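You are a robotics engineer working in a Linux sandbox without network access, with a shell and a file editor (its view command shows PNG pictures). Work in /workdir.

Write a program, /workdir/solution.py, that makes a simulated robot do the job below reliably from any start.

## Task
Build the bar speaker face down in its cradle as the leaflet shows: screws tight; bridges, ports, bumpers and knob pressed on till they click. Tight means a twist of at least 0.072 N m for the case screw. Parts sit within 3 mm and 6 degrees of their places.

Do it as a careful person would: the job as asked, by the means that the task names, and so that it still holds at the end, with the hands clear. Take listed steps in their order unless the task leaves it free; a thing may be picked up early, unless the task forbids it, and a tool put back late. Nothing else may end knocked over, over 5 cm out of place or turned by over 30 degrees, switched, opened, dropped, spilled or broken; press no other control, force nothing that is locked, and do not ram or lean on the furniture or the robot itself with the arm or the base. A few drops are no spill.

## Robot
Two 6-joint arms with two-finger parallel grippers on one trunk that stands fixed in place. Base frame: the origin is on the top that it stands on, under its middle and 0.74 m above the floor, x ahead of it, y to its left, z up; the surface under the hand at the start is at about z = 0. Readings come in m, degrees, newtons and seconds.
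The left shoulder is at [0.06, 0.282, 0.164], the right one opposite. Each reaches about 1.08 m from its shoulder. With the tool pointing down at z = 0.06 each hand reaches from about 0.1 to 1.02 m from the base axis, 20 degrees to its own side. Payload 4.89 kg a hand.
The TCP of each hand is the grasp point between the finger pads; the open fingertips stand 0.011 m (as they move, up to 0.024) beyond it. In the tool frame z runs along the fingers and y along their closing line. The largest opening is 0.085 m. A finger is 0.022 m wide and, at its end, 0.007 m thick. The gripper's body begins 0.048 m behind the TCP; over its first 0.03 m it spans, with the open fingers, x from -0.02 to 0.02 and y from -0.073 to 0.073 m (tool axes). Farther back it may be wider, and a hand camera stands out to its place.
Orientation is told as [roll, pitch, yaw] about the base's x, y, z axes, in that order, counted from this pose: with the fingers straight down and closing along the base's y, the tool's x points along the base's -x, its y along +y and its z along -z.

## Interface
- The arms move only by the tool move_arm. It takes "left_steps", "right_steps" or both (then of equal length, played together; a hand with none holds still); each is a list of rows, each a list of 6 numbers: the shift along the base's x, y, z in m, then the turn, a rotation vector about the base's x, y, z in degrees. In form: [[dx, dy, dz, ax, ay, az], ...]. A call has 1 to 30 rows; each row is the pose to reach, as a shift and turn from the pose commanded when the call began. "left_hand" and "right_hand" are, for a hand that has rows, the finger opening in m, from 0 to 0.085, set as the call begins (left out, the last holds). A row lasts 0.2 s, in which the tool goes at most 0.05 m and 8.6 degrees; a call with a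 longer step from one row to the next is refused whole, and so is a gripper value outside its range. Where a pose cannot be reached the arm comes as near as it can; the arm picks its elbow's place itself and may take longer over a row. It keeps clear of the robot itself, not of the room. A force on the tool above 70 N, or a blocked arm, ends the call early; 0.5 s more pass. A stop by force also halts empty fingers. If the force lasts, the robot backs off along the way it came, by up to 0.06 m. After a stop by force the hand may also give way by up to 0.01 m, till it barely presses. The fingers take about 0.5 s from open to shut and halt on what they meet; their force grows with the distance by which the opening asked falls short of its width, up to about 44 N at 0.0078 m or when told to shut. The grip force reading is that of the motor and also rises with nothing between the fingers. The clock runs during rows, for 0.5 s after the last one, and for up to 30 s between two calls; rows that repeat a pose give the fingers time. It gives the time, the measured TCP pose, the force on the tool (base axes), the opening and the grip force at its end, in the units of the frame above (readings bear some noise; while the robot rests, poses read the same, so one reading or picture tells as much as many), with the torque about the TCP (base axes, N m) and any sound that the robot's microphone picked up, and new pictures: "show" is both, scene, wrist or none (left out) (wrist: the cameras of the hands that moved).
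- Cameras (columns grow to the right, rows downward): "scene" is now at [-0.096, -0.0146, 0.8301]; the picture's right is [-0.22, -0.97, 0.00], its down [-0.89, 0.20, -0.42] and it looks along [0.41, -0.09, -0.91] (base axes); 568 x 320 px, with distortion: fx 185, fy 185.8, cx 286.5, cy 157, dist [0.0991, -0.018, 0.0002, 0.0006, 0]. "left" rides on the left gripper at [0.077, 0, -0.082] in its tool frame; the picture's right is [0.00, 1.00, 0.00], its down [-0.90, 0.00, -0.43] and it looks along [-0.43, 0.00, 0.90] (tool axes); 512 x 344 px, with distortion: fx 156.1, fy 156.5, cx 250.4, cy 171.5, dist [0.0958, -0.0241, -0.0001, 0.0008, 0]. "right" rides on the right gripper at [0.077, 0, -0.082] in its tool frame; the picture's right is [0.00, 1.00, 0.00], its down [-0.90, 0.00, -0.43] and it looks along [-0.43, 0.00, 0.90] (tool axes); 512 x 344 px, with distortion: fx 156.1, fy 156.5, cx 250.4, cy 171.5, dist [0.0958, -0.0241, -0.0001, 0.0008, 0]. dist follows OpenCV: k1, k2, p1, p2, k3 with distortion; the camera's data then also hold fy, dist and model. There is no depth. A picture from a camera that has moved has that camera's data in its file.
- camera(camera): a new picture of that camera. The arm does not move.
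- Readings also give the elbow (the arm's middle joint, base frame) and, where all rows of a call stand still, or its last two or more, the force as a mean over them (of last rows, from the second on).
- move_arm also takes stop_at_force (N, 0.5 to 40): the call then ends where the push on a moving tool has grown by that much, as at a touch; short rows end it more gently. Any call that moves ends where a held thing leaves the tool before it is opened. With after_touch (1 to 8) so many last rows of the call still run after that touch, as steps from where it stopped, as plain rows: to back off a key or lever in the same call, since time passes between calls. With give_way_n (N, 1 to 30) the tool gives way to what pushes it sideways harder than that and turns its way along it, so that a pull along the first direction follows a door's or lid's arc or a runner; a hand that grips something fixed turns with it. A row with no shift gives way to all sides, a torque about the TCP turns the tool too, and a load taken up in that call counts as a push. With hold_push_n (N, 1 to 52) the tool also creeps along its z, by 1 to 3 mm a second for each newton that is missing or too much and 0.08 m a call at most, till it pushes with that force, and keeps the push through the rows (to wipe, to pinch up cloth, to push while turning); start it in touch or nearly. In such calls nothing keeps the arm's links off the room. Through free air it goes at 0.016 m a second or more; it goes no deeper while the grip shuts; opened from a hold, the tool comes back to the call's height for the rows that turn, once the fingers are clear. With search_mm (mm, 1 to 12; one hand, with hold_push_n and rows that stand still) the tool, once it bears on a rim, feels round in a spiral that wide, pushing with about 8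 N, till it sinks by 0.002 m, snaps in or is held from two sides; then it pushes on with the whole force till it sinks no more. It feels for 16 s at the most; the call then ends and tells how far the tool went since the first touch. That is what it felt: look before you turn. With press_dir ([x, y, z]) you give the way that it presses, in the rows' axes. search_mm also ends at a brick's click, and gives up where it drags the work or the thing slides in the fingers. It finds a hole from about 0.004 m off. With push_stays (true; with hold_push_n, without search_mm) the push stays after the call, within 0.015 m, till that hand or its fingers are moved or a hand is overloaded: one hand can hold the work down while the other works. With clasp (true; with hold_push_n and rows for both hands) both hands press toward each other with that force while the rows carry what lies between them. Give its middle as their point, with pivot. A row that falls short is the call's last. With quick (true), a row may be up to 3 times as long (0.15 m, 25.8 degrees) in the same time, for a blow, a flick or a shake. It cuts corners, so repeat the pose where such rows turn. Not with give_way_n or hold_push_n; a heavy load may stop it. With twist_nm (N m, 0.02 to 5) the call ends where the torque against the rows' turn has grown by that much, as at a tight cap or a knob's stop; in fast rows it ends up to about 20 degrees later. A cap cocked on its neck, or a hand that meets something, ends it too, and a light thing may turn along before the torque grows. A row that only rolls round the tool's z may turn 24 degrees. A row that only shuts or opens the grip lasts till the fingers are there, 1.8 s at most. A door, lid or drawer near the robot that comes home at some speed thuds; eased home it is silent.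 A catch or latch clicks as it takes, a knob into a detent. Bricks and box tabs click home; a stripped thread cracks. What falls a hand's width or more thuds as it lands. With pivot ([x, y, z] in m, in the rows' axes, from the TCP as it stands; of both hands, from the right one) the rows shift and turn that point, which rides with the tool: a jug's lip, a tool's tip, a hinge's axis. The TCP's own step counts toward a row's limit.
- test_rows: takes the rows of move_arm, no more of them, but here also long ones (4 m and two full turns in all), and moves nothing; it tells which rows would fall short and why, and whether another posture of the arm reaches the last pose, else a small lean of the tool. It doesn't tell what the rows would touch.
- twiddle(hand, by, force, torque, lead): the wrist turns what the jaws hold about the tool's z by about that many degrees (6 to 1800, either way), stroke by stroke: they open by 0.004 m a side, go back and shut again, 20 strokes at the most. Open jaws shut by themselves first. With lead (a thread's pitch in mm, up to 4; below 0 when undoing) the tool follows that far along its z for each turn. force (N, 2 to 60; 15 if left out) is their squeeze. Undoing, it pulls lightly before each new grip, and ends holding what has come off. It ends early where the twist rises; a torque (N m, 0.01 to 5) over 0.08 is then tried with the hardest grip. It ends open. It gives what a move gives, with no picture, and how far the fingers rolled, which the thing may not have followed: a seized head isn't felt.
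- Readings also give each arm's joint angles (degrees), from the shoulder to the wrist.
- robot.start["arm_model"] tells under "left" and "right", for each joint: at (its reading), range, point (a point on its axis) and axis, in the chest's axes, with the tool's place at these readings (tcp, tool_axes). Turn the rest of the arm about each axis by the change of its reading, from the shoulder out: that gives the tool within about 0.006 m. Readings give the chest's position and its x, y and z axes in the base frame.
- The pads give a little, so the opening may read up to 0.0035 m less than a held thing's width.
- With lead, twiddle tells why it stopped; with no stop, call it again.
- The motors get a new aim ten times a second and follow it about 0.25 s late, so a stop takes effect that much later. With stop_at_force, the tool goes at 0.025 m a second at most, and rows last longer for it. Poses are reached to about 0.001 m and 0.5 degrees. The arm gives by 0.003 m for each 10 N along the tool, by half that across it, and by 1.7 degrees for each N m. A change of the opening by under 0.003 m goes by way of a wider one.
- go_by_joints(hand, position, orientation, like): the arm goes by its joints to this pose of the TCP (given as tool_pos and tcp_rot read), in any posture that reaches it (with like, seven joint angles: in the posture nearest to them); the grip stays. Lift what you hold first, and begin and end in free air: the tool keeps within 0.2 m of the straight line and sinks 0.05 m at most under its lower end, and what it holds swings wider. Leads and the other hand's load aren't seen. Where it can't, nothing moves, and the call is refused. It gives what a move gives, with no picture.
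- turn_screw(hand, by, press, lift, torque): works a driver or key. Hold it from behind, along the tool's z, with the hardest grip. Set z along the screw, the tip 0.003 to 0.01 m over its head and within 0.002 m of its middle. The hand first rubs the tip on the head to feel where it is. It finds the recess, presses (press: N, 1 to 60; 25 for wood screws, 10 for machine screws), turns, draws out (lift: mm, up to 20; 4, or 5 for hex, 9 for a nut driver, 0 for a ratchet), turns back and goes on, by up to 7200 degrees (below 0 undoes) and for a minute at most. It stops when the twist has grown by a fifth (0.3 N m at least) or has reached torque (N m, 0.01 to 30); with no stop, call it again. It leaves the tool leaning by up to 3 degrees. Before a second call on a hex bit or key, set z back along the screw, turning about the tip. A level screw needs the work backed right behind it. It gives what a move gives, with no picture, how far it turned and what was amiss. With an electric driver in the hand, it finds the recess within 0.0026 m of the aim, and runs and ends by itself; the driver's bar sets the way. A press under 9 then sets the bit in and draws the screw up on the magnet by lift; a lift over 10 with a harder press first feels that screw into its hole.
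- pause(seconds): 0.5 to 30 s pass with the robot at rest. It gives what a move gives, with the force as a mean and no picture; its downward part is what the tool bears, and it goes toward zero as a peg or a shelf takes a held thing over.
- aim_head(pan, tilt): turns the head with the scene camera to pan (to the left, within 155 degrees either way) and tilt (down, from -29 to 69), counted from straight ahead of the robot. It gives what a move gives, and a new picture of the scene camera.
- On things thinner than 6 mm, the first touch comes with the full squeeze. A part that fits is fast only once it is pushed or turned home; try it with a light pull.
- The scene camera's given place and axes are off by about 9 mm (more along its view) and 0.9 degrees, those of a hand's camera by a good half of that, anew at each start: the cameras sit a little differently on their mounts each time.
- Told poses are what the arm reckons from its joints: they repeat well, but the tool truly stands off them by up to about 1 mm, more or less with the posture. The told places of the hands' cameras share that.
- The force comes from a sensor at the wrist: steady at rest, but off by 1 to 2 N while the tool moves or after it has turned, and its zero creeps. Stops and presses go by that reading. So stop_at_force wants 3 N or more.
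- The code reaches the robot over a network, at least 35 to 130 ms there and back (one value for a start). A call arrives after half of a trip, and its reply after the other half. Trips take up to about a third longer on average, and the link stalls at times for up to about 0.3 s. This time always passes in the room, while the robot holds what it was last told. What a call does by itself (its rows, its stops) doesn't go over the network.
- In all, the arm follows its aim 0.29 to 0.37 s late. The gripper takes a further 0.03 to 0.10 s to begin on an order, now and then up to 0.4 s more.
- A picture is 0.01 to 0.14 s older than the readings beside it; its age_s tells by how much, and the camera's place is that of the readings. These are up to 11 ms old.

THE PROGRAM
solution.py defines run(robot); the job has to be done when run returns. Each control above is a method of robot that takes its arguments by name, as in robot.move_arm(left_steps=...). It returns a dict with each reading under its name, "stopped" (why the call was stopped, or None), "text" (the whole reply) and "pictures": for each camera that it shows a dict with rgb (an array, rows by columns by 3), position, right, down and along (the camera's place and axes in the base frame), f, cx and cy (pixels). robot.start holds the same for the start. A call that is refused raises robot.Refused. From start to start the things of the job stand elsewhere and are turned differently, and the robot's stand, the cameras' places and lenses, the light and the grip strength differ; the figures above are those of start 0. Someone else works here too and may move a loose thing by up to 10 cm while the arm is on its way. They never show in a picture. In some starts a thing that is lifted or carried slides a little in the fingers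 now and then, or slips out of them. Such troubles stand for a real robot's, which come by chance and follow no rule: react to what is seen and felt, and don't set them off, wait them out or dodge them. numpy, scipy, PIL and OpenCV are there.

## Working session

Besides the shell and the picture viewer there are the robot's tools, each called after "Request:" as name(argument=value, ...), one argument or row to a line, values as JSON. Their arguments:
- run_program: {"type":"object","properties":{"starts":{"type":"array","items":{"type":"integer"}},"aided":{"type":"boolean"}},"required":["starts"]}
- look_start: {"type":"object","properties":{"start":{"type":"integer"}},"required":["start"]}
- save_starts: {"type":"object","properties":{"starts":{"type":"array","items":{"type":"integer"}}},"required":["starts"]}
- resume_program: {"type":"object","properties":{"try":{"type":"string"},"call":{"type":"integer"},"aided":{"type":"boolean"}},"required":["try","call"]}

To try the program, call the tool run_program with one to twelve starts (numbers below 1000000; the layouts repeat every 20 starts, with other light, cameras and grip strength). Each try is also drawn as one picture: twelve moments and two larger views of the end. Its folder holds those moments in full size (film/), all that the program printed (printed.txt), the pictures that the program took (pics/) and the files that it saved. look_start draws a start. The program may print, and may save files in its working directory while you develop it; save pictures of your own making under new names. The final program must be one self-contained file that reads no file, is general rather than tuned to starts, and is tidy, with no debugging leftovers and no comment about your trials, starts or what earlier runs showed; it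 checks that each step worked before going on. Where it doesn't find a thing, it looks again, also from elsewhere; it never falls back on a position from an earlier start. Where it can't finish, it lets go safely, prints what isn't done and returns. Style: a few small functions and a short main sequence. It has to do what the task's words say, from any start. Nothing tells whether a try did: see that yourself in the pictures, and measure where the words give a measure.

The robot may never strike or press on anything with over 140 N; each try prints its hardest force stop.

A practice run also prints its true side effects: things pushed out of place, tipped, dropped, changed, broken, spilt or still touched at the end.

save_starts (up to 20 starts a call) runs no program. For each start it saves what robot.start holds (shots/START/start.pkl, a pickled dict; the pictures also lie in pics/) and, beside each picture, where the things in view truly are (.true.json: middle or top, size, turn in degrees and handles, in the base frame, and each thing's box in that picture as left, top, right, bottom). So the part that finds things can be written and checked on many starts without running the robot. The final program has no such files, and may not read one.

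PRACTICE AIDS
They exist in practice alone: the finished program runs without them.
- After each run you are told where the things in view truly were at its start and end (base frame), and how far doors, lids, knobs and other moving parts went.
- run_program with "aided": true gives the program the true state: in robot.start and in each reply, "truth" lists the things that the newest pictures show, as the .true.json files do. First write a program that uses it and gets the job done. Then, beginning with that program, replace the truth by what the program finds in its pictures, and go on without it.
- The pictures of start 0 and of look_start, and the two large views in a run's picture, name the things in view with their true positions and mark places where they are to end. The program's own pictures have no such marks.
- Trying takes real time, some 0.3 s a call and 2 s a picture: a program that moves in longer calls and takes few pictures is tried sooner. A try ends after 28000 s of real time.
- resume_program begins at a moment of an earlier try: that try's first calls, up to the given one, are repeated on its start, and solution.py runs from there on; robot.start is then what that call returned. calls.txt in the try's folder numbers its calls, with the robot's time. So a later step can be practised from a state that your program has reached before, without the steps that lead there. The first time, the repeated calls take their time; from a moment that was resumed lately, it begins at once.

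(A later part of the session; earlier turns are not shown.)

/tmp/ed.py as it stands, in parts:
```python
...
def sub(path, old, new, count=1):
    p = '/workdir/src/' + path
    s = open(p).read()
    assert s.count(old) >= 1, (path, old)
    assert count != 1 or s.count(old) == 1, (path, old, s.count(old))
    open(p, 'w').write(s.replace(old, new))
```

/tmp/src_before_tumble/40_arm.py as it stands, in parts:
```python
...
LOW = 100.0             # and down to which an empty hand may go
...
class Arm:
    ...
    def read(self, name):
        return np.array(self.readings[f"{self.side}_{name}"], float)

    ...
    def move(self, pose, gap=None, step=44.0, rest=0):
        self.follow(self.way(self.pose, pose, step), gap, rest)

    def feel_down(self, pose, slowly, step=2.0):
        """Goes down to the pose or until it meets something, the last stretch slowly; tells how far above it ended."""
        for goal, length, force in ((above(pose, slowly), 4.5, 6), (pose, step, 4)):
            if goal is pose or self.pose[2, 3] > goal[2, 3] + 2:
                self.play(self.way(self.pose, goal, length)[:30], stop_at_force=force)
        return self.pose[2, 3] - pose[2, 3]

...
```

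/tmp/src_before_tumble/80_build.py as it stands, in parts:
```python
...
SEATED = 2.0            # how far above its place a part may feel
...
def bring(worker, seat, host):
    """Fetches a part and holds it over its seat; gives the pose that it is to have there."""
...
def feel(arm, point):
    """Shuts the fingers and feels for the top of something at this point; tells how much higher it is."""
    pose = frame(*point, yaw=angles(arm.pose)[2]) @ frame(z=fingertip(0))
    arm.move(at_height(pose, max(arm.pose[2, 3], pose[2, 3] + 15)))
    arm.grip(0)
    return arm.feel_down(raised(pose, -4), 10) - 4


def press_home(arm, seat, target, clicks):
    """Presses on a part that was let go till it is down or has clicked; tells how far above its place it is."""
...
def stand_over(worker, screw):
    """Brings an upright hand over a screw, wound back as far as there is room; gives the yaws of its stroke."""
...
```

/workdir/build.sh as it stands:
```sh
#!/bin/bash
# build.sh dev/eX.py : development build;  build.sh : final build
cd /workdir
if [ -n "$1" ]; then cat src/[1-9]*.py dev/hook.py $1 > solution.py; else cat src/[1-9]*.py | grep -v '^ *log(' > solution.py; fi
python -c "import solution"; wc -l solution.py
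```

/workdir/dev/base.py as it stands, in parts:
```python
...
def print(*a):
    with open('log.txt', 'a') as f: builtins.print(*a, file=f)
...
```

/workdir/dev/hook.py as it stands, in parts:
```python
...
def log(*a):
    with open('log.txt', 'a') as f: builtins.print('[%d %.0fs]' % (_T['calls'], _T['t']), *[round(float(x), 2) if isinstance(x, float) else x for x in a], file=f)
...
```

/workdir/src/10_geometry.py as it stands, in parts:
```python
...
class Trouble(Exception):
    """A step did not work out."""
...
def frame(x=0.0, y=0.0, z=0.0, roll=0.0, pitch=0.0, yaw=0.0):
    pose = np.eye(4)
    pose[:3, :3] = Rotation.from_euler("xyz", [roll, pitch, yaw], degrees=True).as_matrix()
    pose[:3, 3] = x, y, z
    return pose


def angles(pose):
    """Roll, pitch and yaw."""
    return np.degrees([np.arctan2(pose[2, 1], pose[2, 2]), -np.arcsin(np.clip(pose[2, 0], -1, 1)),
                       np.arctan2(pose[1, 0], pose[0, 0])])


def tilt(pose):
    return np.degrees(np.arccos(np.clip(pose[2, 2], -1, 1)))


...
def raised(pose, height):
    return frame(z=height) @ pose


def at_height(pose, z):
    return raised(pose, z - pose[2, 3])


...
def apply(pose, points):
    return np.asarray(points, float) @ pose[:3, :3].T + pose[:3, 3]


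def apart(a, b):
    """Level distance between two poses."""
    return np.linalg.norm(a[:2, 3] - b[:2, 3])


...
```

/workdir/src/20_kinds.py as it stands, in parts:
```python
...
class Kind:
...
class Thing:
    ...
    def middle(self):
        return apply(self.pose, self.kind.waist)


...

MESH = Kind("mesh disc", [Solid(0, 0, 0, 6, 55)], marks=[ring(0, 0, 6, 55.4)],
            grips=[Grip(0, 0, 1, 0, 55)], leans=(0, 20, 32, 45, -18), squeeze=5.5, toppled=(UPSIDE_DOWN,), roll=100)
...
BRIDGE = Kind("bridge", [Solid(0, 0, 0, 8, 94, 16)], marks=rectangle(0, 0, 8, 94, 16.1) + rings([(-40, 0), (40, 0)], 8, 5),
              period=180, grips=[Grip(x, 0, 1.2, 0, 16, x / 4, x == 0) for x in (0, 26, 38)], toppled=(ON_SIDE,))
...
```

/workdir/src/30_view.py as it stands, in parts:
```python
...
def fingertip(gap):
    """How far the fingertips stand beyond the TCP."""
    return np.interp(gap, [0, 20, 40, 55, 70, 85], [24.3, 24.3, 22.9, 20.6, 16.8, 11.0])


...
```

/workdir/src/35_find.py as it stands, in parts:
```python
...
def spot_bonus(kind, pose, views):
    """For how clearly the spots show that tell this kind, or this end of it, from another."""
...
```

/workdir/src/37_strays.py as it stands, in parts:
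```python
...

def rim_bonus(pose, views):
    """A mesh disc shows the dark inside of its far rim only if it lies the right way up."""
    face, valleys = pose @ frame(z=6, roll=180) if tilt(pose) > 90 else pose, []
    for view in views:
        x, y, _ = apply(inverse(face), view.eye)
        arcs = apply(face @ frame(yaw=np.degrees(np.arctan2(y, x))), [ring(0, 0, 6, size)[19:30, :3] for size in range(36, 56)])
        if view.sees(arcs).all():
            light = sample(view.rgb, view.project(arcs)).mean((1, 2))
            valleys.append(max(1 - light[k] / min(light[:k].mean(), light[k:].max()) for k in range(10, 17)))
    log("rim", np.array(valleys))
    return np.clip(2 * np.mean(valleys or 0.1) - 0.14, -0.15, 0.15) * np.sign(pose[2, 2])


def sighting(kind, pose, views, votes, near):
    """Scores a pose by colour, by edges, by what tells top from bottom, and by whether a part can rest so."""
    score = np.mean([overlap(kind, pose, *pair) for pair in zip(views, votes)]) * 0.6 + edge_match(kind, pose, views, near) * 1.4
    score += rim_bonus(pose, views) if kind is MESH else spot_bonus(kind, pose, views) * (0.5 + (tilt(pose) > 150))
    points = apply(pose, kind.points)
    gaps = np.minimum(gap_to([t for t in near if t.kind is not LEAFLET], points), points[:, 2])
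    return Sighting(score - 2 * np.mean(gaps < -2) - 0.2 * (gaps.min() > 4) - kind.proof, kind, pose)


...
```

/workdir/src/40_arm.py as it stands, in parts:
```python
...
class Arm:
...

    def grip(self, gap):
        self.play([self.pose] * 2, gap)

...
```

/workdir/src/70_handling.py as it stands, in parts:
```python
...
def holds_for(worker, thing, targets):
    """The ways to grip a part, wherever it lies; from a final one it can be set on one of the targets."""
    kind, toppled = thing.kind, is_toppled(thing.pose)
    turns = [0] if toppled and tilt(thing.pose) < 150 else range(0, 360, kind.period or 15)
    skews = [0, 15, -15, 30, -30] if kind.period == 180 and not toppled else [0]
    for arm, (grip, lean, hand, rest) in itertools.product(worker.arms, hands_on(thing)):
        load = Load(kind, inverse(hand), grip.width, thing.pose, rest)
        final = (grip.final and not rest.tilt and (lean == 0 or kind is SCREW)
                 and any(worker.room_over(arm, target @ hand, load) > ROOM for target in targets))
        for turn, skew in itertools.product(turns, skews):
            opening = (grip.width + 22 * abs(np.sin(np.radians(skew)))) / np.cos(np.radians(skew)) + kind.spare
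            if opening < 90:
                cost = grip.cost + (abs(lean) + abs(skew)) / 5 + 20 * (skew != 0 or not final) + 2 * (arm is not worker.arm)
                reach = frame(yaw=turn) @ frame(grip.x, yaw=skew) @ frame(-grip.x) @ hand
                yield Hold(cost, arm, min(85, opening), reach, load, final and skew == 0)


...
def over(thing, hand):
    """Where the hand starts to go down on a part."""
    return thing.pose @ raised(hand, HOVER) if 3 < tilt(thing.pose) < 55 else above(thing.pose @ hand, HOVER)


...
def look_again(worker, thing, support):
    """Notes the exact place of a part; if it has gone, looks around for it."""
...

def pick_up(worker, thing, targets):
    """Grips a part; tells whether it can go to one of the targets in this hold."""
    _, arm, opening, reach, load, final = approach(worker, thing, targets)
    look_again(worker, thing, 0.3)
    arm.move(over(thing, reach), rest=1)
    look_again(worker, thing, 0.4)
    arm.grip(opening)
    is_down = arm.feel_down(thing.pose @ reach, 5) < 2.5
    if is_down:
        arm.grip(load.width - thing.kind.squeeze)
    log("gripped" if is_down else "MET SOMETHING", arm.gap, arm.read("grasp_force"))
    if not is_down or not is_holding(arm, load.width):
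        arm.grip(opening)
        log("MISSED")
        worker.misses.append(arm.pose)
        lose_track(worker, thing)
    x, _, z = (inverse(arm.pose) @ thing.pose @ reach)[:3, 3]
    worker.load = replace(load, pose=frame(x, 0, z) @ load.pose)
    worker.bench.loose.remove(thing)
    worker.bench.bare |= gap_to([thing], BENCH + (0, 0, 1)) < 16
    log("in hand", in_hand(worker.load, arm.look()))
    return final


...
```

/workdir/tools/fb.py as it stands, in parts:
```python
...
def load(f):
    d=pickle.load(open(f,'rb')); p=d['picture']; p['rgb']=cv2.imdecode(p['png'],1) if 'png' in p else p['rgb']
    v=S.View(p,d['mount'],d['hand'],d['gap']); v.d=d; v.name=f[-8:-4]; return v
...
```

```bash
cd /workdir && cat src/80_build* src/90_main* dev/e12.py
```

```text
# ---------------------------------------------------------------- building

# Where a part sits on its host, the point of it that the fingertips press on, whether it clicks,
# and how far above its place it is let go because the fingers have no room to follow.
Seat = namedtuple("Seat", "kind host place z top clicks early", defaults=[False, 0])

STEPS = [
    Seat(HOUSING, CRADLE, (0, 0), 12, (-30, 0, 2.5)),
    *(Seat(MESH, HOUSING, place, 2.5, (0, 0, 1.7), early=10) for place in DRIVER_PLACES),
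    *(Seat(DRIVER, HOUSING, place, 8.5, (0, 0, 24)) for place in DRIVER_PLACES),
    *(Seat(BRIDGE, HOUSING, place, 33, (0, 0, 8), True) for place in DRIVER_PLACES),
    Seat(BOARD, HOUSING, (38, 0), 9, (-13, 6, 19.5)),
    Seat(CELL, HOUSING, (-30, 0), 2.5, (0, 0, 19)),
    Seat(SHELL, HOUSING, (0, 0), 23.4, (-5, 0, 38)),
    *(Seat(SCREW, SHELL, place, 11.5, (0, 0, 20), early=4) for place in SCREW_PLACES),
    *(Seat(BUMPER, SHELL, place, 22.3, (0, 0, 12), True) for place in BUMPER_PLACES),
    *(Seat(PORT, SHELL, place, 8.3, (0, 0, 22), True) for place in PORT_PLACES),
    Seat(KNOB, SHELL, KNOB_PLACE, 24.3, (0, 0, 15), True),
]

REGRIPS = 6
SEATED = 2.0            # how far above its place a part may feel
HEAD_WIDTH, HEAD_HEIGHT = 9.0, 4.0
OFF_HEAD = 16.0         # the opening that clears a screw's head
TURNING_GRIP = 31.0     # N; with this the fingers slip on a tight screw before its thread suffers
BEARING_PUSH = 50.0     # N; and so they do with this push on its head
TIGHT, TOO_TIGHT = 0.072, 0.18      # N m
PECKS = [(0.6 * np.sqrt(k + 0.8), 137.5 * k) for k in range(1, 21)]     # where to try for a screw's hole


def bring(worker, seat, host):
    """Fetches a part and holds it over its seat; gives the pose that it is to have there."""
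    step = 45 if seat.kind in (SCREW, BUMPER, PORT, KNOB) else seat.kind.period or 180
    targets = [host.pose @ frame(*seat.place, seat.z, yaw=yaw) for yaw in range(0, 360, step)]
    target = None
    for _ in range(REGRIPS):
        if pick_up(worker, worker.find(seat.kind), targets):
            target = carry(worker, targets)
            break
        set_aside(worker)
    if target is None:
        raise Trouble(f"the {seat.kind.name} cannot be brought to its seat")
    view = worker.arm.look()
    log("at seat", in_hand(worker.load, view), worker.arm.gap, angles(view.hand)[2].round())
    if host.kind is SHELL:
        others = [Thing(seat.kind, view.hand @ worker.load.pose)] + [t for t in worker.bench.built if t is not host]
        found = fit(SHELL, lambda v: host.pose @ frame(v[0], v[1], yaw=v[2]), [1.5, 1.5, 0.4], [view], (4, 2.5, 1.5), others)
        log("host", found.values, float(found.support))
        if found.support > 0.6:
            return found.pose @ inverse(host.pose) @ target
    return target


def lower(worker, seat, target):
    """Feels the load into its seat."""
    arm, clicks = worker.arm, worker.arm.clicks
    goal = raised(target @ inverse(worker.load.pose), seat.early)

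    def is_in():
        return arm.clicks > clicks or arm.pose[2, 3] < goal[2, 3] + SEATED or not is_holding(arm, worker.load.width)

    arm.feel_down(raised(goal, 0 if seat.early else -5), *{HOUSING: [43], SHELL: [43], SCREW: [14, 1.0]}.get(seat.kind, [22]))
    log("touch", (arm.pose - goal)[:3, 3], arm.clicks - clicks)
    if seat.kind is SCREW:
        for radius, bearing in PECKS:       # dragged over the shell it would tip in the fingers
            if not is_in():
                spot = frame(*apply(frame(yaw=bearing), (radius, 0, 0))) @ goal
                arm.follow([raised(arm.pose, 2.5), at_height(spot, arm.pose[2, 3] + 2.5)])
                arm.feel_down(spot, 20, 1.0)
                log("peck", radius, bearing, (arm.pose - goal)[:3, 3])
    else:
        for options in ({}, {"search_mm": 4}):
            if not is_in():
                arm.press(12, **options)
                log("press", options, (arm.pose - goal)[:3, 3], arm.clicks - clicks)
    if not is_in():
        raise Trouble(f"the {seat.kind.name} did not go in")


def feel(arm, point):
    """Shuts the fingers and feels for the top of something at this point; tells how much higher it is."""
    pose = frame(*point, yaw=angles(arm.pose)[2]) @ frame(z=fingertip(0))
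    arm.move(at_height(pose, max(arm.pose[2, 3], pose[2, 3] + 15)))
    arm.grip(0)
    return arm.feel_down(raised(pose, -4), 10) - 4


def press_home(arm, seat, target, clicks):
    """Presses on a part that was let go till it is down or has clicked; tells how far above its place it is."""
    height = feel(arm, apply(target, seat.top))
    level = arm.pose[2, 3] - height
    for force in (15, 30, 48):
        if height > -3 and (arm.clicks == clicks if seat.clicks else height > SEATED and force < 20):
            arm.press(force)
            height = arm.pose[2, 3] - level
            log("pressed", force, height)
    log("top", height, arm.clicks - clicks)
    arm.move(raised(arm.pose, 20))
    return height


def take_back(worker, arm, load, hand):
    """Grips again a part that was let go at this pose of the hand."""
    worker.use(arm)
    if worker.travel(raised(hand, HOVER), load.width + RELEASE + 2):
        arm.feel_down(hand, 15)
        arm.grip(load.width - load.kind.squeeze)
        worker.load = load


def install(worker, seat):
    host = next(t for t in worker.bench.built if t.kind is seat.host)
    target = bring(worker, seat, host)
    arm, load, clicks = worker.arm, worker.load, worker.arm.clicks
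    lower(worker, seat, target)
    hand = arm.pose
    let_go(worker)
    if seat.kind is SCREW:
        stand_over(worker, target)
    height = press_home(worker.arm, seat, target, clicks)
    if not -3 < height < SEATED + 0.5 or seat.clicks and arm.clicks == clicks:
        take_back(worker, arm, load, hand)
        raise Trouble(f"the {seat.kind.name} does not sit in its place")
    worker.bench.built.append(Thing(seat.kind, target))


def stand_over(worker, screw):
    """Brings an upright hand over a screw, wound back as far as there is room; gives the yaws of its stroke."""
    spot = frame(*screw[:3, 3] + (0, 0, 35))
    arms = sorted(worker.arms, key=lambda arm: arm is not worker.arm)
    for (first, last), arm in itertools.product([(152, -152), (152, -40), (40, -152), (96, -96), (60, -60)], arms):
        yaws = arm.heading(spot) + np.linspace(first, last, int((first - last) / 23.5) + 2)
        arc = [turned(spot, yaw) for yaw in yaws]
        if all(worker.room_over(arm, pose) > ROOM for pose in arc):
            worker.use(arm)
            if worker.travel(raised(arc[0], 30), then=arc):
                return yaws
    raise Trouble("there is no room to turn the screw")


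def stroke(arm, arc, gap, **options):
    """Grips a screw's head, turns it along the arc, lets go and goes back; tells whether its twist ended the turn."""
    stopped = arm.play(arc[:1] * 3 + arc, gap, **options)["stopped"]
    arm.grip(OFF_HEAD)
    reached = np.argmin([abs(arm.twist(pose) - arm.twist(arm.pose)) for pose in arc])
    arm.follow(arm.way(arm.pose, arc[reached]) + arc[:reached][::-1])
    return bool(stopped) and "torque" in stopped


def run_down(arm, arc):
    """Turns a screw with the fingertips until its head meets the shell."""
    arm.move(arc[0], 0, rest=5)
    gap = HEAD_WIDTH * max(0, 1 - TURNING_GRIP / max(1, arm.read("grasp_force")))
    log("run down", arm.side, len(arc), float(arm.read("grasp_force")))
    for turns in np.arange(0, 8.5, (arm.twist(arc[0]) - arm.twist(arc[-1])) / 360):
        stroke(arm, arc, gap)
        if turns > 4.5:
            arm.grip(0)
            if stroke(arm, [turned(arc[0], -1.5 * k) for k in range(9)], 0, twist_nm=0.6 * TIGHT):
                log("down after", turns)
                return


def bear_and_turn(arm, head):
    """Pushes on a screw's head with the shut fingers and turns till they slip; tells the twist that is left."""
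    arm.move(raised(head, 1))
    arm.press(BEARING_PUSH)
    arc = [turned(arm.pose, -6 * k) for k in range(20)]
    stopped = arm.play(arc, hold_push_n=BEARING_PUSH, press_dir=DOWN, twist_nm=TOO_TIGHT)["stopped"]
    twist = arm.read("moment")[2]
    arm.move(raised(arm.pose, 25))
    log("bear", twist, arm.read("moment")[2], stopped and stopped[:60])
    return TOO_TIGHT if stopped and "torque" in stopped else twist - arm.read("moment")[2]


def tighten(worker, seat):
    """Tightens the screw that was set in last."""
    screw = worker.bench.built[-1].pose
    yaws = stand_over(worker, screw)
    arm = worker.arm
    arm.grip(OFF_HEAD)
    arm.feel_down(raised(arm.pose, -34), 12, 1.2)
    hole = np.r_[screw[:2, 3], arm.pose[2, 3] - fingertip(OFF_HEAD)]
    run_down(arm, [frame(*hole + (0, 0, fingertip(HEAD_WIDTH) + 0.4), yaw=yaw) for yaw in yaws])
    height = feel(arm, hole + (0, 0, HEAD_HEIGHT))
    log("head", height)
    if abs(height) < 1.5:
        head, twists = arm.pose, []
        for _ in range(8):
            twists.append(bear_and_turn(arm, head))
            if len(twists) > 1 and min(twists[-2:]) > TIGHT:
                log("twist", np.round(twists, 2))
                print(f"A screw is down and withstands {twists[-1]:.2f} N m.")
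                return
    raise Trouble(f"the {seat.kind.name} is not tight")


# ---------------------------------------------------------------- the job

def insist(worker, step, seat, attempts=7):
    """Does a step, starting it afresh after each trouble."""
    for left in reversed(range(attempts)):
        try:
            log("=====", step.__name__, seat.kind.name)
            if left < attempts - 1:
                recover(worker)
            return step(worker, seat)
        except Trouble as trouble:
            log("TROUBLE", trouble)
            if not left or worker.arm.knocks > 1:
                raise


def withdraw(worker):
    """Sets down what the hand still holds and parks the arm."""
    try:
        if worker.arm:
            recover(worker)
        worker.use(None)
    except Trouble as trouble:
        print(f"The hand is not clear: {trouble}")


def run(robot):
    worker, steps = Worker(robot), list(STEPS)
    try:
        worker.get_ready()
        while steps:
            insist(worker, install, steps[0])
            if steps[0].kind is SCREW:
                insist(worker, tighten, steps[0], 2)
            steps.pop(0)
        print("The speaker is built.")
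    except (Trouble, robot.Refused) as trouble:
        print(f"Stopped because {trouble}. Not done: {', '.join(seat.kind.name for seat in steps)}.")
    withdraw(worker)
_run = run
def run(robot):
    try: _run(Spy(robot))
    except Exception: log('CRASH', traceback.format_exc()); print('CRASH')
```

```bash
cd /workdir && python - <<'E'
import json,glob
f=sorted(glob.glob('shots/0/**/*.true.json',recursive=True)+glob.glob('pics/*.true.json'))
print(f[:3])
d=json.load(open(f[0]))
seen=set()
for g in f[:12]:
    d=json.load(open(g))
    for t in (d if isinstance(d,list) else d.get('things',d)):
        n=t.get('name')
        if n not in seen:
            seen.add(n); print(n, t.get('size'))
E
cat dev/e30.py; cat dev/hook.py; cat tools/t17.py
```

```text
['shots/0/pics/000_left.true.json', 'shots/0/pics/000_right.true.json', 'shots/0/pics/000_scene.true.json']
front housing [0.34, 0.09, 0.043]
steel mesh disc [0.055, 0.055, 0.006]
bar driver [0.055, 0.055, 0.024]
blue cell pack [0.065, 0.037, 0.019]
sound board [0.048, 0.058, 0.048]
rear shell [0.34, 0.09, 0.038]
driver bridge [0.094, 0.016, 0.008]
bass port [0.027, 0.027, 0.022]
rubber bumper [0.02, 0.02, 0.012]
ribbed knob [0.026, 0.026, 0.015]
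leaflet [0.42, 0.193, 0.265]

import os
def run(robot):
    global hands_on
    try:
        worker = Worker(Spy(robot)); worker.get_ready(); b = worker.bench; start = int(os.getcwd().split('start')[-1]); real = hands_on
        def truth(kind): return [(*(np.array(t['centre']) * 1000).round().astype(int).tolist(), t['tilt']) for t in _T['truth'] if t['name'].split()[-1] == kind.name.split()[-1] and 'centre' in t]
        def spoil(kind, spin, to):
            """rolls an upright part over"""
            global hands_on
            def hands_on(thing):
                now = 0 if tilt(thing.pose) < 55 else -90
                lie = max([Lie(now, spin), Lie(now, spin + 180)], key=lambda lie: kind.resting((0, 0, 0), 0, lie)[2, :3] @ thing.pose[2, :3] + 0.01 * (lie.spin == spin))
                for grip, lean, _ in toppled_grips(kind, lie)[:1]:
                    yield grip, lean, inverse(kind.resting((0, 0, 0), 0, lie)) @ hand_on(grip, lean), Lie(to, lie.spin)
            log('===== spoil', kind.name, to)
            try: pick_up(worker, worker.find(kind), [])
            finally: hands_on = real
            worker.load.origin = worker.load.origin @ frame(roll=180); set_aside(worker)
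        for i, seat in enumerate(STEPS[:10]):
            try:
                if i in (1, 2): spoil(MESH, 90, -100)
                if i == 5: spoil(BRIDGE, 0, -100)
                if i == 7: spoil(BOARD, start % 4 * 90, -100)
                if i == 8: spoil(CELL, 90, -81); spoil(CELL, 90, -165)
            except Trouble as e: log('TROUBLE', e); recover(worker)
            try: insist(worker, install, seat, 3)
            except Trouble as e: log('NOTE GAVE UP', e); recover(worker)
            worker.arm.look(); log('NOTE done', truth(seat.kind))
        worker.use(None)
    except Exception: log('CRASH', traceback.format_exc())


# ======================= development only =======================
import pickle, builtins, time, traceback, sys
_T = dict(n=0, calls=0, t=0.0, truth=[], tag='')
def log(*a):
    with open('log.txt', 'a') as f: builtins.print('[%d %.0fs]' % (_T['calls'], _T['t']), *[round(float(x), 2) if isinstance(x, float) else x for x in a], file=f)
np.set_printoptions(precision=2, suppress=True, linewidth=200, legacy='1.25')
class Spy:
    def __init__(s, robot):
        s._r = robot; s.start = robot.start; s.Refused = robot.Refused
        s.last = dict(robot.start)
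    def __getattr__(s, name):
        f = getattr(s._r, name)
        def call(**kw):
            r = f(**kw)
            _T['calls'] += 1; _T['t'] = r.get('t', _T['t'])
            if name == 'camera' and r.get('truth'): _T['truth'] = r['truth']
            if name == 'camera': _T['pic'] = r['pictures'][kw['camera']]
            side = 'left' if ('left_steps' in kw or kw.get('hand') == 'left' or kw.get('camera') == 'left') else 'right'
            if name == 'pause': side = _T.get('side', side)
            _T['side'] = side
            o = 'left' if side == 'right' else 'right'
            txt = '|'.join(l for l in r['text'].split('\n') if not l.startswith((o + '_', 'chest', 'head', 't:', side + '_elbow', side + '_joint', side + ' joints', o + ' joints')))
            for a, b in [(side + '_', ''), ('tool_pos: ', ''), ('tcp_rot: ', ''), ('wrist_force: ', 'F'), ('moment: ', 'M'), ('finger_gap: ', 'gap'), ('grasp_force: ', 'G'), (', ', ','), ("the force on the tool changed by as much as was asked; the commanded pose now lies on the row's line,as far along as the tool got", 'TOUCH')]: txt = txt.replace(a, b)
            fr = sys._getframe(1); names = []
            while fr and len(names) < 5: names.append(fr.f_code.co_name); fr = fr.f_back
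            names = [n for n in names if n not in ('play', 'follow', 'move', 'wrapped', '_look')][:2]
            with open('calls.log', 'a') as g:
                builtins.print(_T['calls'], '%.1f' % _T['t'], side[0], name.replace('move_arm', ''), '<'.join(names), {k.replace(side + '_', ''): (len(v) if k.endswith('steps') else (round(v, 4) if isinstance(v, float) else v)) for k, v in kw.items() if k != 'camera'} or '', txt, file=g)
            return r
        return call
_look0 = Arm.look
def _look(self):
    v = _look0(self)
    v.name = 'v%04d' % _T['calls']
    d = dict(_T['pic']); d['png'] = cv2.imencode('.png', d.pop('rgb'))[1]
    pickle.dump(dict(picture=d, mount=self.mount, hand=v.hand, gap=v.gap, side=self.side, truth=_T['truth'], tag=_T['tag'] or sys._getframe(1).f_code.co_name), open(v.name + '.pkl', 'wb'))
    return v
Arm.look = _look
_KINDS = {k.name: k for k in [CRADLE, LEAFLET, SCREW] + HALVES + SMALL_PARTS}
_insist = insist
def insist(worker, step, seat, *a):
    b = worker.bench; pk = lambda ts: [(t.kind.name, t.pose) for t in ts if t.sure]
    pickle.dump(dict(built=pk(b.built), loose=pk(b.loose), tall=pk(b.tall), wall=b.wall, homes={k.name: p for k, p in b.homes.items()}, on_mat=np.packbits(b.on_mat), bare=np.packbits(b.bare), arm=worker.arm.side,
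        arms=[(x.mount, x.offset) for x in worker.arms], step=[i for i, s in enumerate(_STEPS) if s is seat][0], fn=step.__name__), open('state_%d.pk' % _T['calls'], 'wb'))
    return _insist(worker, step, seat, *a)
_STEPS = list(STEPS)
def restore(worker, path):
    d = pickle.load(open(path, 'rb')); b = worker.bench; up = lambda ts: [Thing(_KINDS[n], p) for n, p in ts]
    b.built, b.loose, b.tall, b.wall = up(d['built']), up(d['loose']), up(d['tall']), d['wall']
    b.on_mat, b.bare = (np.unpackbits(d[k])[:b.bare.size].reshape(b.bare.shape) > 0 for k in ('on_mat', 'bare'))
    for x, (m, o) in zip(worker.arms, d['arms']): x.mount, x.offset = m, o
    b.homes = {_KINDS[n]: p for n, p in d.get("homes", {}).items()}
    worker.arm = [x for x in worker.arms if x.side == d['arm']][0]
    _T['calls'] = int(path.split('_')[-1][:-3])
    return d
_identify = Bench.identify
def identify(b, kind, place, views):
    pk = lambda ts: [(t.kind.name, t.pose) for t in ts if t.sure]
    pickle.dump(dict(known=pk(b.known), kind=kind.name, place=place, views=[v.name for v in views]), open('ident_%d.pk' % _T['calls'], 'wb'))
    near = [t for t in _T['truth'] if 'centre' in t and np.linalg.norm(np.array(t['centre']) * 1000 - place) < 30]
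    if near: log('TRUE', [(t['name'], (np.array(t['centre']) * 1000).round(), t['tilt']) for t in near])
    return _identify(b, kind, place, views)
Bench.identify = identify
"""t17.py runpat regex part parts : identify offline against the truth"""
from idn import *
import d
part, parts = int(sys.argv[3]), int(sys.argv[4]); seen = []
for name,kind,place,vs,known,t in idents(*sys.argv[1:3]):
    if not vs: continue
    run = vs[0].file.split('/')[-2]
    if sum(r == run and k is kind and np.linalg.norm(p - place) < 30 for r, k, p in seen) >= 3: continue
    seen.append((run, kind, place))
    if len(seen) % parts != part: continue
    t0 = time.time(); ss, spots = best(kind, place, vs, known); s = ss[0]
    fs = sorted(glob.glob(os.path.dirname(vs[0].file) + '/v*.pkl')); i = fs.index(vs[0].file)
    tr = [t for f in fs[max(0, i - 3):i + len(vs) + 1] for t in pickle.load(open(f, 'rb'))['truth'] if 'centre' in t and t['name'].split()[-1] == kind.name.split()[-1]]
    tr = [t for t in tr if np.linalg.norm(np.array(t['centre']) * 1000 - place) < 20 + 0.6 * kind.size and gap_to([x for x in known if x.kind is kind], np.array(t['centre']) * 1000) > 0]
    rim = []
    if kind is MESH: d.log = lambda *a: rim.append(a[1]); rim_bonus(s.pose, vs); d.log = lambda *a: None
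    r = [x.score for x in ss if x.pose[:3,2]@s.pose[:3,2]<0.5][:1] or [-9]
    if tr:
        t = tr[-1]; e = np.linalg.norm(apply(s.pose,(0,0,kind.points[:,2].max()/2))-np.array(t['centre'])*1000); dt = abs(tilt(s.pose) - t['tilt'])
        ok = s.score > 0.1 and e < 3 and (dt < 12 or kind is BRIDGE and dt > 170) and s.score - r[0] > 0.03
        print('ok' if ok else 'BAD', run[:3], name, kind.name[:5], int(t['centre'][2] * 1000), t['tilt'], '%.2f (%.2f) e%.0f t%.0f' % (s.score, r[0], e, dt), *rim, '%.0fs' % (time.time() - t0), flush=True)
    else: print('no' if s.score < -0.1 else 'FALSE', run[:3], name, kind.name[:5], '%.2f' % s.score, flush=True)
```

```bash
cd /workdir && grep -n -i -A12 'install cell' runs/037_start141/log.txt | cut -c1-170 | head -60
```

```text
390:[753 1098s] ===== install cell pack
391-[755 1114s] hold cell pack [298. 198.] left cost 3.0 [ -0. -96.] True
392-[756 1114s] seen cell pack [ 0.02  0.17 -0.42] sup 0.98
393-[758 1115s] seen cell pack [-0.24  0.05  0.23] sup 0.98
394-[762 1122s] gripped 36.8 16.9
395-[763 1122s] in hand (array([-0.9,  0. ,  0.8, -1. , -0. ]), 0.87)
396-[766 1125s] at seat (array([-0.8,  0. ,  0.8, -1.5, -0.1]), 0.95) 36.8 -90.0
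397-[768 1130s] touch [ 0.57 -0.42  0.5 ] 0
398-[774 1138s] top 0.0 0
399-[776 1139s] NOTE done [(290, -51, 25, 0)]
400-[776 1139s] ===== install rear shell
401-[782 1154s] hold rear shell [ 370. -370.] right cost 4.3 [-0. -0.] True
402-[783 1154s] seen rear shell [ 0.04 -0.16 -0.01] sup 0.99
```

```bash
cd /workdir && grep -n -i -A14 'spoil cell' runs/037_start141/log.txt | cut -c1-150 | head -30;  grep -n -i -A8 'spoil cell' runs/037_start142/log.txt | cut -c1-150 | head -30; grep -n -i -A8 'spoil sound' runs/037_start14[12]/log.txt | cut -c24-170 | head -30; cat tools/idn.py | head -40
```

```text
381:[719 1052s] ===== spoil cell pack -81
382-[721 1058s] hold cell pack [298. 198.] left cost 38.5 [60.  9.] False
383-[722 1058s] seen cell pack [0.53 0.1  0.42] sup 0.67
384-[724 1059s] seen cell pack [ 0.65 -0.06 -0.54] sup 0.98
385-[728 1066s] gripped 70.4 21.6
386-[729 1067s] MISSED
387-[753 1098s] TRUE [('blue cell pack', array([297., 197.,  10.]), 0)]
388-[753 1098s] identify cell pack  [297. 198.  10.] 4 score 1.18 [297.8 197.8   9.5] tilt 0
389-[753 1098s] TROUBLE the cell pack is not where it was
390-[753 1098s] ===== install cell pack
391-[755 1114s] hold cell pack [298. 198.] left cost 3.0 [ -0. -96.] True
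392-[756 1114s] seen cell pack [ 0.02  0.17 -0.42] sup 0.98
393-[758 1115s] seen cell pack [-0.24  0.05  0.23] sup 0.98
394-[762 1122s] gripped 36.8 16.9
395-[763 1122s] in hand (array([-0.9,  0. ,  0.8, -1. , -0. ]), 0.87)
371:[595 871s] ===== spoil cell pack -81
372-[597 875s] hold cell pack [341. 150.] left cost 38.9 [60.  9.] False
373-[598 875s] seen cell pack [ 0.36  0.08 -0.41] sup 0.82
374-[600 877s] seen cell pack [0.64 0.02 0.87] sup 0.98
375-[604 883s] gripped 70.4 28.0
376-[605 885s] MISSED
377-[629 915s] TRUE [('blue cell pack', array([341., 150.,  10.]), 0)]
378-[629 915s] identify cell pack  [340. 151.  10.] 4 score 1.15 [341.1 150.4   9.5] tilt 0
379-[629 915s] TROUBLE the cell pack is not where it was
xt:362:[661 953s] ===== spoil sound board -100
xt-363-[663 956s] hold sound board [369. 212.] left cost 132.0 [  60. -101.] False
xt-364-[664 956s] seen sound board [-0.79 -0.28  0.2 ] sup 0.86
xt-365-[666 958s] seen sound board [ 0.04  0.25 -0.09] sup 0.94
xt-366-[669 962s] MET SOMETHING 62.1 0.1
xt-367-[670 964s] MISSED
xt-368-[696 1001s] TRUE [('sound board', array([368., 212.,  24.]), 0)]
xt-369-[696 1001s] identify sound board  [368. 212.   1.] 4 score 1.11 [368.7 212.    0.8] tilt 0
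xt-370-[696 1001s] TROUBLE the sound board is not where it was

xt:351:[535 772s] ===== spoil sound board -100
xt-352-[537 778s] hold sound board [340. 259.] left cost 35.5 [60. -6.] False
xt-353-[538 778s] seen sound board [ 0.15 -0.14 -0.87] sup 0.84
xt-354-[540 780s] seen sound board [-0.48  0.31  0.86] sup 0.77
xt-355-[544 787s] gripped 57.9 16.6
xt-356-[545 787s] in hand (array([ 1.4,  0.3, -2.3,  0.6,  0.3]), 0.77)
xt-357-[547 790s] TROUBLE the left arm stopped: stopped in row 8 (left hand): the held thing left the tool; the commanded pose is now the measured 
xt-358-[547 790s] LOST sound board [339.67 259.37] [350.93 254.68 124.4 ] 50.9
xt-359-[572 821s] TRUE [('sound board', array([342., 234.,  24.]), 0)]
"""the identify cases"""
from d import *
K={k.name:k for k in [CRADLE,LEAFLET,SCREW]+HALVES+SMALL_PARTS}
def idents(pat,rx=''):
  for d in sorted(glob.glob('/workdir/runs/%s'%pat)):
    for f in sorted(glob.glob(d+'/ident_*.pk'),key=lambda f:int(f.split('_')[-1][:-3])):
        s=pickle.load(open(f,'rb')); name='%s:%s'%(d.split('start')[-1],f.split('_')[-1][:-3])
        if not re.search(rx,name+s['kind']): continue
        vs=[load(d+'/'+n+'.pkl') for n in s['views']]
        tr=[t for v in vs for t in v.truth if 'centre' in t and s['kind'].split()[-1] in t['name'] and 'driver b' not in t['name'].replace(s['kind'],'') and 'screwdr' not in t['name'] and np.linalg.norm(np.array(t['centre'])*1000-s['place'])<32]
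        yield name,K[s['kind']],s['place'],vs,[Thing(K[n],p) for n,p in s['known']],tr[0] if tr else None
def best(kind,place,vs,known):
    cells=np.linalg.norm((BENCH-place)[...,:2],axis=-1)<kind.size/2+20
    spots=[place,*odd_places(kind,vs,known,cells,1)]
    return sorted((s for spot in spots for s in sightings_at(spot,kind,vs,known)),key=lambda s:-s.score),spots
if __name__=='__main__':
    ims=[];lab=[]
    for name,kind,place,vs,known,t in idents(*sys.argv[1:3]):
        ss,spots=best(kind,place,vs,known); s=ss[0]
        for v in (vs*4)[:4]: ims.append(draw(v,[(kind,s.pose)],4,(apply(s.pose,kind.points.mean(0)),22))); lab.append('%s %.2f'%(name,s.score))
    mont(ims,8,'a',lab)
```

```bash
cd /workdir/tools && cat d.py | head -60; cat sh.py; cat t15.py
```

```text
"""offline helpers: load the library from src and saved views"""
import sys, glob, pickle, os, re, time
import numpy as np, cv2
np.set_printoptions(precision=2, suppress=True, linewidth=200)
def lib(pattern='[1-9]*'):
    for f in sorted(glob.glob('/workdir/src/%s.py' % pattern)):
        exec(compile(open(f).read(), f, 'exec'), globals())
log = lambda *a: None
lib()
def load(f, mount=None):
    d = pickle.load(open(f, 'rb')); p = dict(d['picture']); p['rgb'] = cv2.imdecode(p.pop('png'), 1)
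    m = d['mount'] if mount is None else mount
    v = View(p, m if abs(m[0, 3]) > 30 else CAMERA @ m, d['hand'], d['gap'])
    v.side, v.truth, v.tag, v.name, v.file = d['side'], d['truth'], d['tag'], os.path.basename(f)[:-4], f
    return v
def views(run, tag='', side=None):
    vs = [load(f) for f in sorted(glob.glob('/workdir/runs/%s/v*.pkl' % run))]
    return [v for v in vs if re.search(tag, v.tag) and side in (None, v.side)]
def mont(ims, cols, out, names=None, scale=1, gam=1):
    ims = [np.clip(i, 0, 255).astype(np.uint8) for i in ims]
    ims = [np.dstack([i]*3) if i.ndim == 2 else i for i in ims]
    if scale != 1: ims = [cv2.resize(i, None, fx=scale, fy=scale, interpolation=cv2.INTER_CUBIC if scale > 1 else cv2.INTER_AREA) for i in ims]
    H = max(i.shape[0] for i in ims); W = max(i.shape[1] for i in ims)
    ims = [np.pad((255*(i/255.)**gam).astype(np.uint8), ((0, H-i.shape[0]), (0, W-i.shape[1]), (0, 0))) for i in ims]
    if names is not None:
        for i, n in zip(ims, names): cv2.putText(i, str(n), (3, 12), 0, 0.4, (255, 255, 0), 1)
    while len(ims) % cols: ims.append(np.zeros_like(ims[0]))
    cv2.imwrite('/workdir/v/' + out + '.png', np.vstack([np.hstack(ims[i:i+cols]) for i in range(0, len(ims), cols)])[..., ::-1])
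S8 = [0, 1, 2, 3, 4, 5, 6, 7, 9, 12, 14, 19]
def draw(v, items, scale=2, crop=None, others=(), gam=0.8):
    """items: (shape, pose)"""
    im = cv2.resize((255*(np.clip(v.rgb, 0, 255)/255)**gam).astype(np.uint8), None, fx=scale, fy=scale, interpolation=cv2.INTER_CUBIC)
    for shape, pose in items:
        p, o = seen_edges(shape, pose, v, others)
        for u in (v.project(apply(pose, p)) + 0.5) * scale - 0.5:
            cv2.circle(im, tuple((u*16).round().astype(int)), 12, (255, 0, 0), -1, cv2.LINE_AA, 4)
    if crop is not None:
        c, r = crop; u = ((v.project(np.array(c, float))) * scale).round().astype(int); r = int(r * scale)
        u = np.clip(u, 0, [im.shape[1], im.shape[0]])
        im = np.pad(im, ((r, r), (r, r), (0, 0)))[u[1]:u[1]+2*r, u[0]:u[0]+2*r]
    return np.ascontiguousarray(im[::-1, ::-1])
S10 = [0, 1, 22, 3, 4, 5, 6, 7, 8, 9]
def cviews(s, tag='', side=None):
    cal = pickle.load(open('/workdir/dev/cal10.pkl', 'rb'))
    return [load(v.file, cal[s, v.side][0]) for v in views('010_start%d' % s, tag, side)]
def oldview(name, run='004_start0'):
    p = pickle.load(open('/workdir/runs/%s/%s.pkl' % (run, name), 'rb'))
    cal = pickle.load(open('/workdir/dev/cal10.pkl', 'rb'))
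    v = View(p, cal[0, p['cam']][0], np.eye(4), 85)
    ref = views('010_start0', 'first', p['cam'])[0]
    v.hand = v.told @ inverse(ref.told) @ ref.hand; v.name = name
    return v
def truths(s): return pickle.load(open('/workdir/runs/010_start%d/things.pk' % s, 'rb'))

def mock(run):
    """a Worker with the bench of that run's first survey"""
    class R: start = {}
    w = Worker(R); vs = views(run); n = int(re.search(r'\[(\d+) \d+s\] =====', open('/workdir/runs/%s/log.txt' % run).read()).group(1))
    vs = [v for v in vs if int(v.name[1:]) <= n]
    mounts = {v.side: inverse(v.hand) @ v.pose for v in vs}
"""sh.py run_start from to name [scale] : the pictures between two calls, with the truth of one thing"""
import sys
from d import *
r,a,b,name=sys.argv[1:5]
vs=[load(f) for f in sorted(glob.glob('/workdir/runs/%s/v*.pkl'%r)) if int(a)<=int(f[-8:-4])<=int(b)]
last=None
for v in vs:
    o=[(np.round(np.array(t['centre'])*1000).astype(int).tolist(),t['tilt']) for t in v.truth if name in t['name']]
    if o!=last: print(v.name,v.tag,o)
    last=o
vs=vs[:12]
mont([v.rgb for v in vs],3,'a',[v.name for v in vs],scale=float(sys.argv[5]) if len(sys.argv)>5 else 0.7)
from idn import *
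ims=[];lab=[]
for name,kind,place,vs,known,t in idents(*sys.argv[1:3]):
    for v in (vs*4)[:4]: ims.append(draw(v,[],2,(place,62))); lab.append(name)
mont(ims,4,'a',lab)
```

```bash
cd /workdir/tools && python t15.py '037*' 'cell' && cp ../v/a.png ../v/b.png && python t15.py '037_start141' '141:(170|223|125|12.|20.)mesh'
```

```text
(no output)
```

View /workdir/v/b.png

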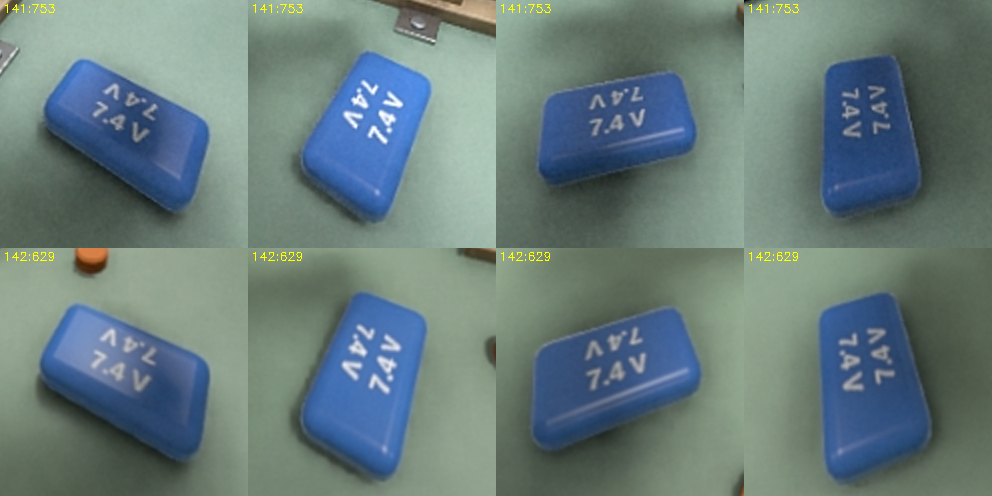

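View /workdir/v/a.png

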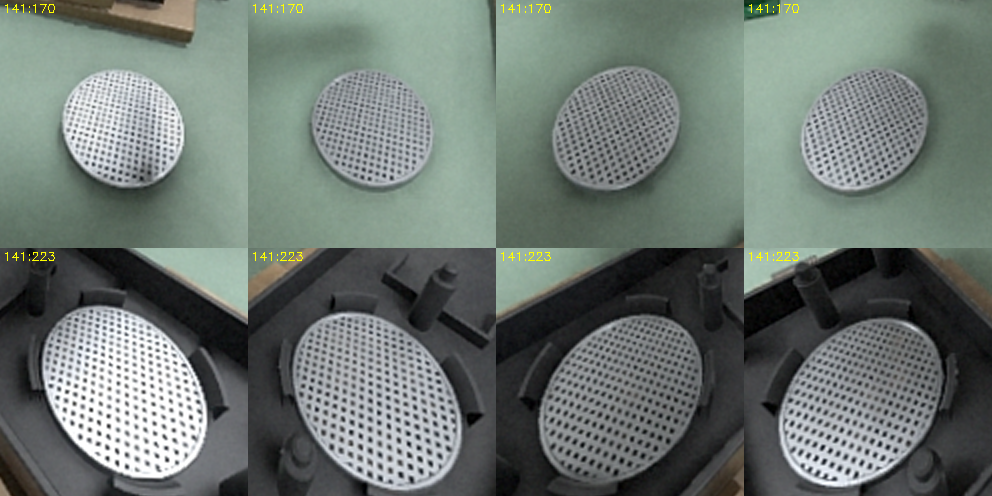

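```bash
cd /workdir/tools && cp -r ../src /tmp/src_ctx_start && cat > p.py <<'E'
from ed import *
import re
s=open('/workdir/src/37_strays.py').read()
a=s.index('def rim_bonus'); b=s.index('def sighting(')
s=s[:a]+s[b:]
open('/workdir/src/37_strays.py','w').write(s)
sub('37_strays', '''    score += rim_bonus(pose, views) if kind is MESH else spot_bonus(kind, pose, views) * (0.5 + (tilt(pose) > 150))
''','''    score += spot_bonus(kind, pose, views) * (0.5 + (tilt(pose) > 150)) - (kind is MESH and tilt(pose) > 90)
''')
sub('70_handling','''    turns = [0] if toppled and tilt(thing.pose) < 150 else range(0, 360, kind.period or 15)
    skews = [0, 15, -15, 30, -30] if kind.period == 180 and not toppled else [0]
''','''    turns = [0] if toppled and tilt(thing.pose) < 150 and kind is not MESH else range(0, 360, kind.period or 15)
    skews = [0, 15, -15, 30, -30] if kind is BRIDGE and not toppled else [0]
    if kind is MESH and thing.middle[2] > 4.5:      # only flat on the mat can it be felt which way up it is
        targets = []
''')
sub('70_handling','''def pick_up(worker, thing, targets):''','''def check_way_up(arm, mesh):
    """A mesh disc looks much the same from both sides, but upside down its middle stands higher."""
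    start = arm.pose
    height = arm.feel(apply(mesh.pose, MESH_FLOOR))
    arm.move(start)
    log("mesh floor", height)
    if height > 2.2:
        mesh.pose = mesh.pose @ frame(z=6, roll=180)
        raise Trouble("the mesh disc lies upside down")


def pick_up(worker, thing, targets):''')
sub('70_handling','''    arm.move(over(thing, reach), rest=1)
    look_again(worker, thing, 0.4)
''','''    if final and thing.kind is MESH:
        check_way_up(arm, thing)
    arm.move(over(thing, reach), load.width + 50, rest=1)
    look_again(worker, thing, 0.4)
''')
sub('70_handling','''    start = arm.pose
    height = arm.feel(apply(mesh.pose, MESH_FLOOR))
    arm.move(start)
''','''    start = frame(*mesh.pose[:2, 3], LOW, yaw=angles(arm.pose)[2])
    arm.move(start)
    height = arm.feel(apply(mesh.pose, MESH_FLOOR))
    arm.move(start)
''')
s=open('/workdir/src/80_build.py').read()
a=s.index('def feel(arm'); b=s.index('def press_home(')
s=s[:a]+s[b:]
s=s.replace('feel(arm, ','arm.feel(').replace('(0, 0, 1.7), early','MESH_FLOOR, early')
open('/workdir/src/80_build.py','w').write(s)
sub('40_arm','''    def grip(self, gap):''','''    def feel(self, point):
        """Shuts the fingers and feels for the top of something at this point; tells how much higher it is."""
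        pose = frame(*point, yaw=angles(self.pose)[2]) @ frame(z=fingertip(0))
        self.move(at_height(pose, max(self.pose[2, 3], pose[2, 3] + 15)))
        self.grip(0)
        return self.feel_down(raised(pose, -4), 10) - 4

    def grip(self, gap):''')
sub('20_kinds','''MESH = Kind(''','''MESH_FLOOR = (0, 0, 1.7)
MESH = Kind(''')
sub('80_build','''def install(worker, seat):
    host = next(t for t in worker.bench.built if t.kind is seat.host)
    target = bring(worker, seat, host)
''','''def has_fallen_in(worker, seat, host):
    """Whether a part that has slipped lies well in a seat out of which the fingers could not take it."""
    target = host.pose @ frame(*seat.place, seat.z)
    for thing in worker.bench.loose:
        if seat.early and thing.kind is seat.kind and apart(thing.pose, target) < 3 and tilt(thing.pose) < 15:
            stand_over(worker, target)
            if abs(press_home(worker.arm, seat, target, None)) < SEATED:
                worker.bench.loose.remove(thing)
                worker.bench.built.append(Thing(seat.kind, target))
                return True
    return False


def install(worker, seat):
    host = next(t for t in worker.bench.built if t.kind is seat.host)
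    if has_fallen_in(worker, seat, host):
        return
    target = bring(worker, seat, host)
''')
E
python p.py && cd .. && ./build.sh dev/e12.py && cd tools && (timeout 550 python t17.py '03[4-7]*' mesh 0 2 > /tmp/a0.txt & timeout 550 python t17.py '03[4-7]*' mesh 1 2 > /tmp/a1.txt; wait; cat /tmp/a0.txt /tmp/a1.txt | sort | cut -c1-80)
```

```text
Traceback (most recent call last):
  File "/workdir/tools/p.py", line 7, in <module>
    sub('37_strays', '''    score += rim_bonus(pose, views) if kind is MESH else spot_bonus(kind, pose, views) * (0.5 + (tilt(pose) > 150))
    ~~~^^^^^^^^^^^^^^^^^^^^^^^^^^^^^^^^^^^^^^^^^^^^^^^^^^^^^^^^^^^^^^^^^^^^^^^^^^^^^^^^^^^^^^^^^^^^^^^^^^^^^^^^^^^^^^^^^^^^^^^^^^^^^^^^^^^^
  File "/workdir/tools/ed.py", line 4, in sub
    s = open(p).read()
        ~~~~^^^
FileNotFoundError: [Errno 2] No such file or directory: '/workdir/src/37_strays'
```

```bash
cd /workdir/tools && cp /tmp/src_ctx_start/* ../src/ && cat > ed.py <<'E'
def sub(f, old, new):
    p = '/workdir/src/' + (f if f.endswith('.py') else f + '.py')
    s = open(p).read()
    assert s.count(old) == 1, (f, s.count(old), old[:70])
    open(p, 'w').write(s.replace(old, new))
E
sed -i '/if kind is MESH: d.log/d; s/kind is BRIDGE and dt > 170/kind in (BRIDGE, MESH) and abs(180 - tilt(s.pose) - t["tilt"]) < 12/' t17.py
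python p.py && cd .. && ./build.sh dev/e12.py && cd tools && (timeout 550 python t17.py '03[4-7]*' mesh 0 2 > /tmp/a0.txt & timeout 550 python t17.py '03[4-7]*' mesh 1 2 > /tmp/a1.txt; wait; cat /tmp/a0.txt /tmp/a1.txt | sort | cut -c1-80)
```

```text
1850 solution.py
BAD 034 150:316 mesh  18 0 0.41 (-0.50) e7 t0 6s
BAD 034 158:391 mesh  34 158 0.07 (-0.74) e1 t135 6s
BAD 034 159:252 mesh  33 24 0.10 (-0.63) e2 t4 6s
BAD 034 159:288 mesh  33 24 -0.15 (-0.62) e3 t1 5s
FALSE 037 142:263 mesh  0.06
no 034 150:222 mesh  -0.55
no 034 150:259 mesh  -0.88
no 034 158:311 mesh  -0.73
no 034 158:323 mesh  -0.10
no 034 158:335 mesh  -0.39
no 034 158:348 mesh  -0.50
no 034 158:425 mesh  -0.72
no 034 158:449 mesh  -0.42
no 034 158:463 mesh  -0.38
no 034 158:475 mesh  -0.19
no 034 158:576 mesh  -0.71
no 034 158:588 mesh  -0.17
no 034 158:600 mesh  -0.44
no 034 158:613 mesh  -0.50
no 034 158:705 mesh  -0.38
no 034 158:801 mesh  -0.55
no 034 158:914 mesh  -0.40
no 034 159:216 mesh  -0.88
no 034 159:240 mesh  -0.76
no 034 159:302 mesh  -0.58
no 034 159:354 mesh  -0.70
no 034 159:366 mesh  -0.27
no 034 159:380 mesh  -0.19
no 034 159:393 mesh  -0.34
no 034 159:429 mesh  -0.57
no 034 159:463 mesh  -0.51
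no 034 159:475 mesh  -0.66
no 034 159:487 mesh  -0.40
no 034 159:501 mesh  -0.31
no 034 159:515 mesh  -0.21
no 034 159:563 mesh  -0.66
no 034 159:575 mesh  -0.21
no 034 159:588 mesh  -0.21
no 034 159:601 mesh  -0.42
no 034 159:655 mesh  -0.59
no 034 159:689 mesh  -0.56
no 034 159:727 mesh  -0.23
no 034 159:775 mesh  -0.37
no 034 159:837 mesh  -0.41
no 034 159:846 mesh  -0.33
no 034 159:924 mesh  -0.26
no 034 159:985 mesh  -0.38
no 034 159:997 mesh  -0.43
no 037 142:272 mesh  -0.57
ok 034 140:186 mesh  3 0 0.75 (-0.31) e1 t0 5s
ok 034 140:249 mesh  15 0 0.48 (-0.46) e2 t4 6s
ok 034 150:210 mesh  25 20 0.49 (-0.51) e1 t1 6s
ok 034 150:246 mesh  25 20 0.46 (-0.57) e1 t1 6s
ok 034 157:139 mesh  3 0 0.76 (-0.35) e1 t0 6s
ok 034 157:200 mesh  3 0 0.42 (-0.49) e1 t0 7s
ok 034 157:255 mesh  3 0 0.55 (-0.54) e1 t0 6s
ok 034 158:165 mesh  3 0 0.64 (-0.36) e1 t0 7s
ok 034 158:196 mesh  3 0 0.73 (-0.23) e0 t0 5s
ok 034 158:237 mesh  34 158 0.23 (-0.74) e1 t135 6s
ok 034 158:263 mesh  34 158 0.16 (-0.44) e1 t135 6s
ok 034 158:299 mesh  34 158 0.20 (-0.76) e0 t134 5s
ok 034 158:844 mesh  34 158 0.12 (-0.62) e1 t136 7s
ok 034 159:204 mesh  33 24 0.17 (-0.94) e1 t2 6s
ok 037 141:170 mesh  3 180 0.57 (-0.56) e1 t180 6s
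ok 037 141:223 mesh  18 180 0.58 (-0.46) e1 t178 6s
ok 037 141:257 mesh  18 180 0.62 (-0.43) e1 t178 5s
ok 037 141:292 mesh  18 180 0.58 (-0.48) e1 t177 6s
ok 037 142:125 mesh  3 0 0.62 (-0.45) e1 t0 4s
ok 037 142:165 mesh  3 180 0.71 (-0.35) e1 t180 5s
ok 037 142:205 mesh  3 0 0.73 (-0.38) e1 t0 5s
ok 037 142:287 mesh  3 0 0.45 (-0.48) e1 t0 4s
ok 037 142:327 mesh  3 180 0.68 (-0.38) e1 t180 5s
ok 037 142:396 mesh  3 0 0.71 (-0.41) e1 t0 3s
```

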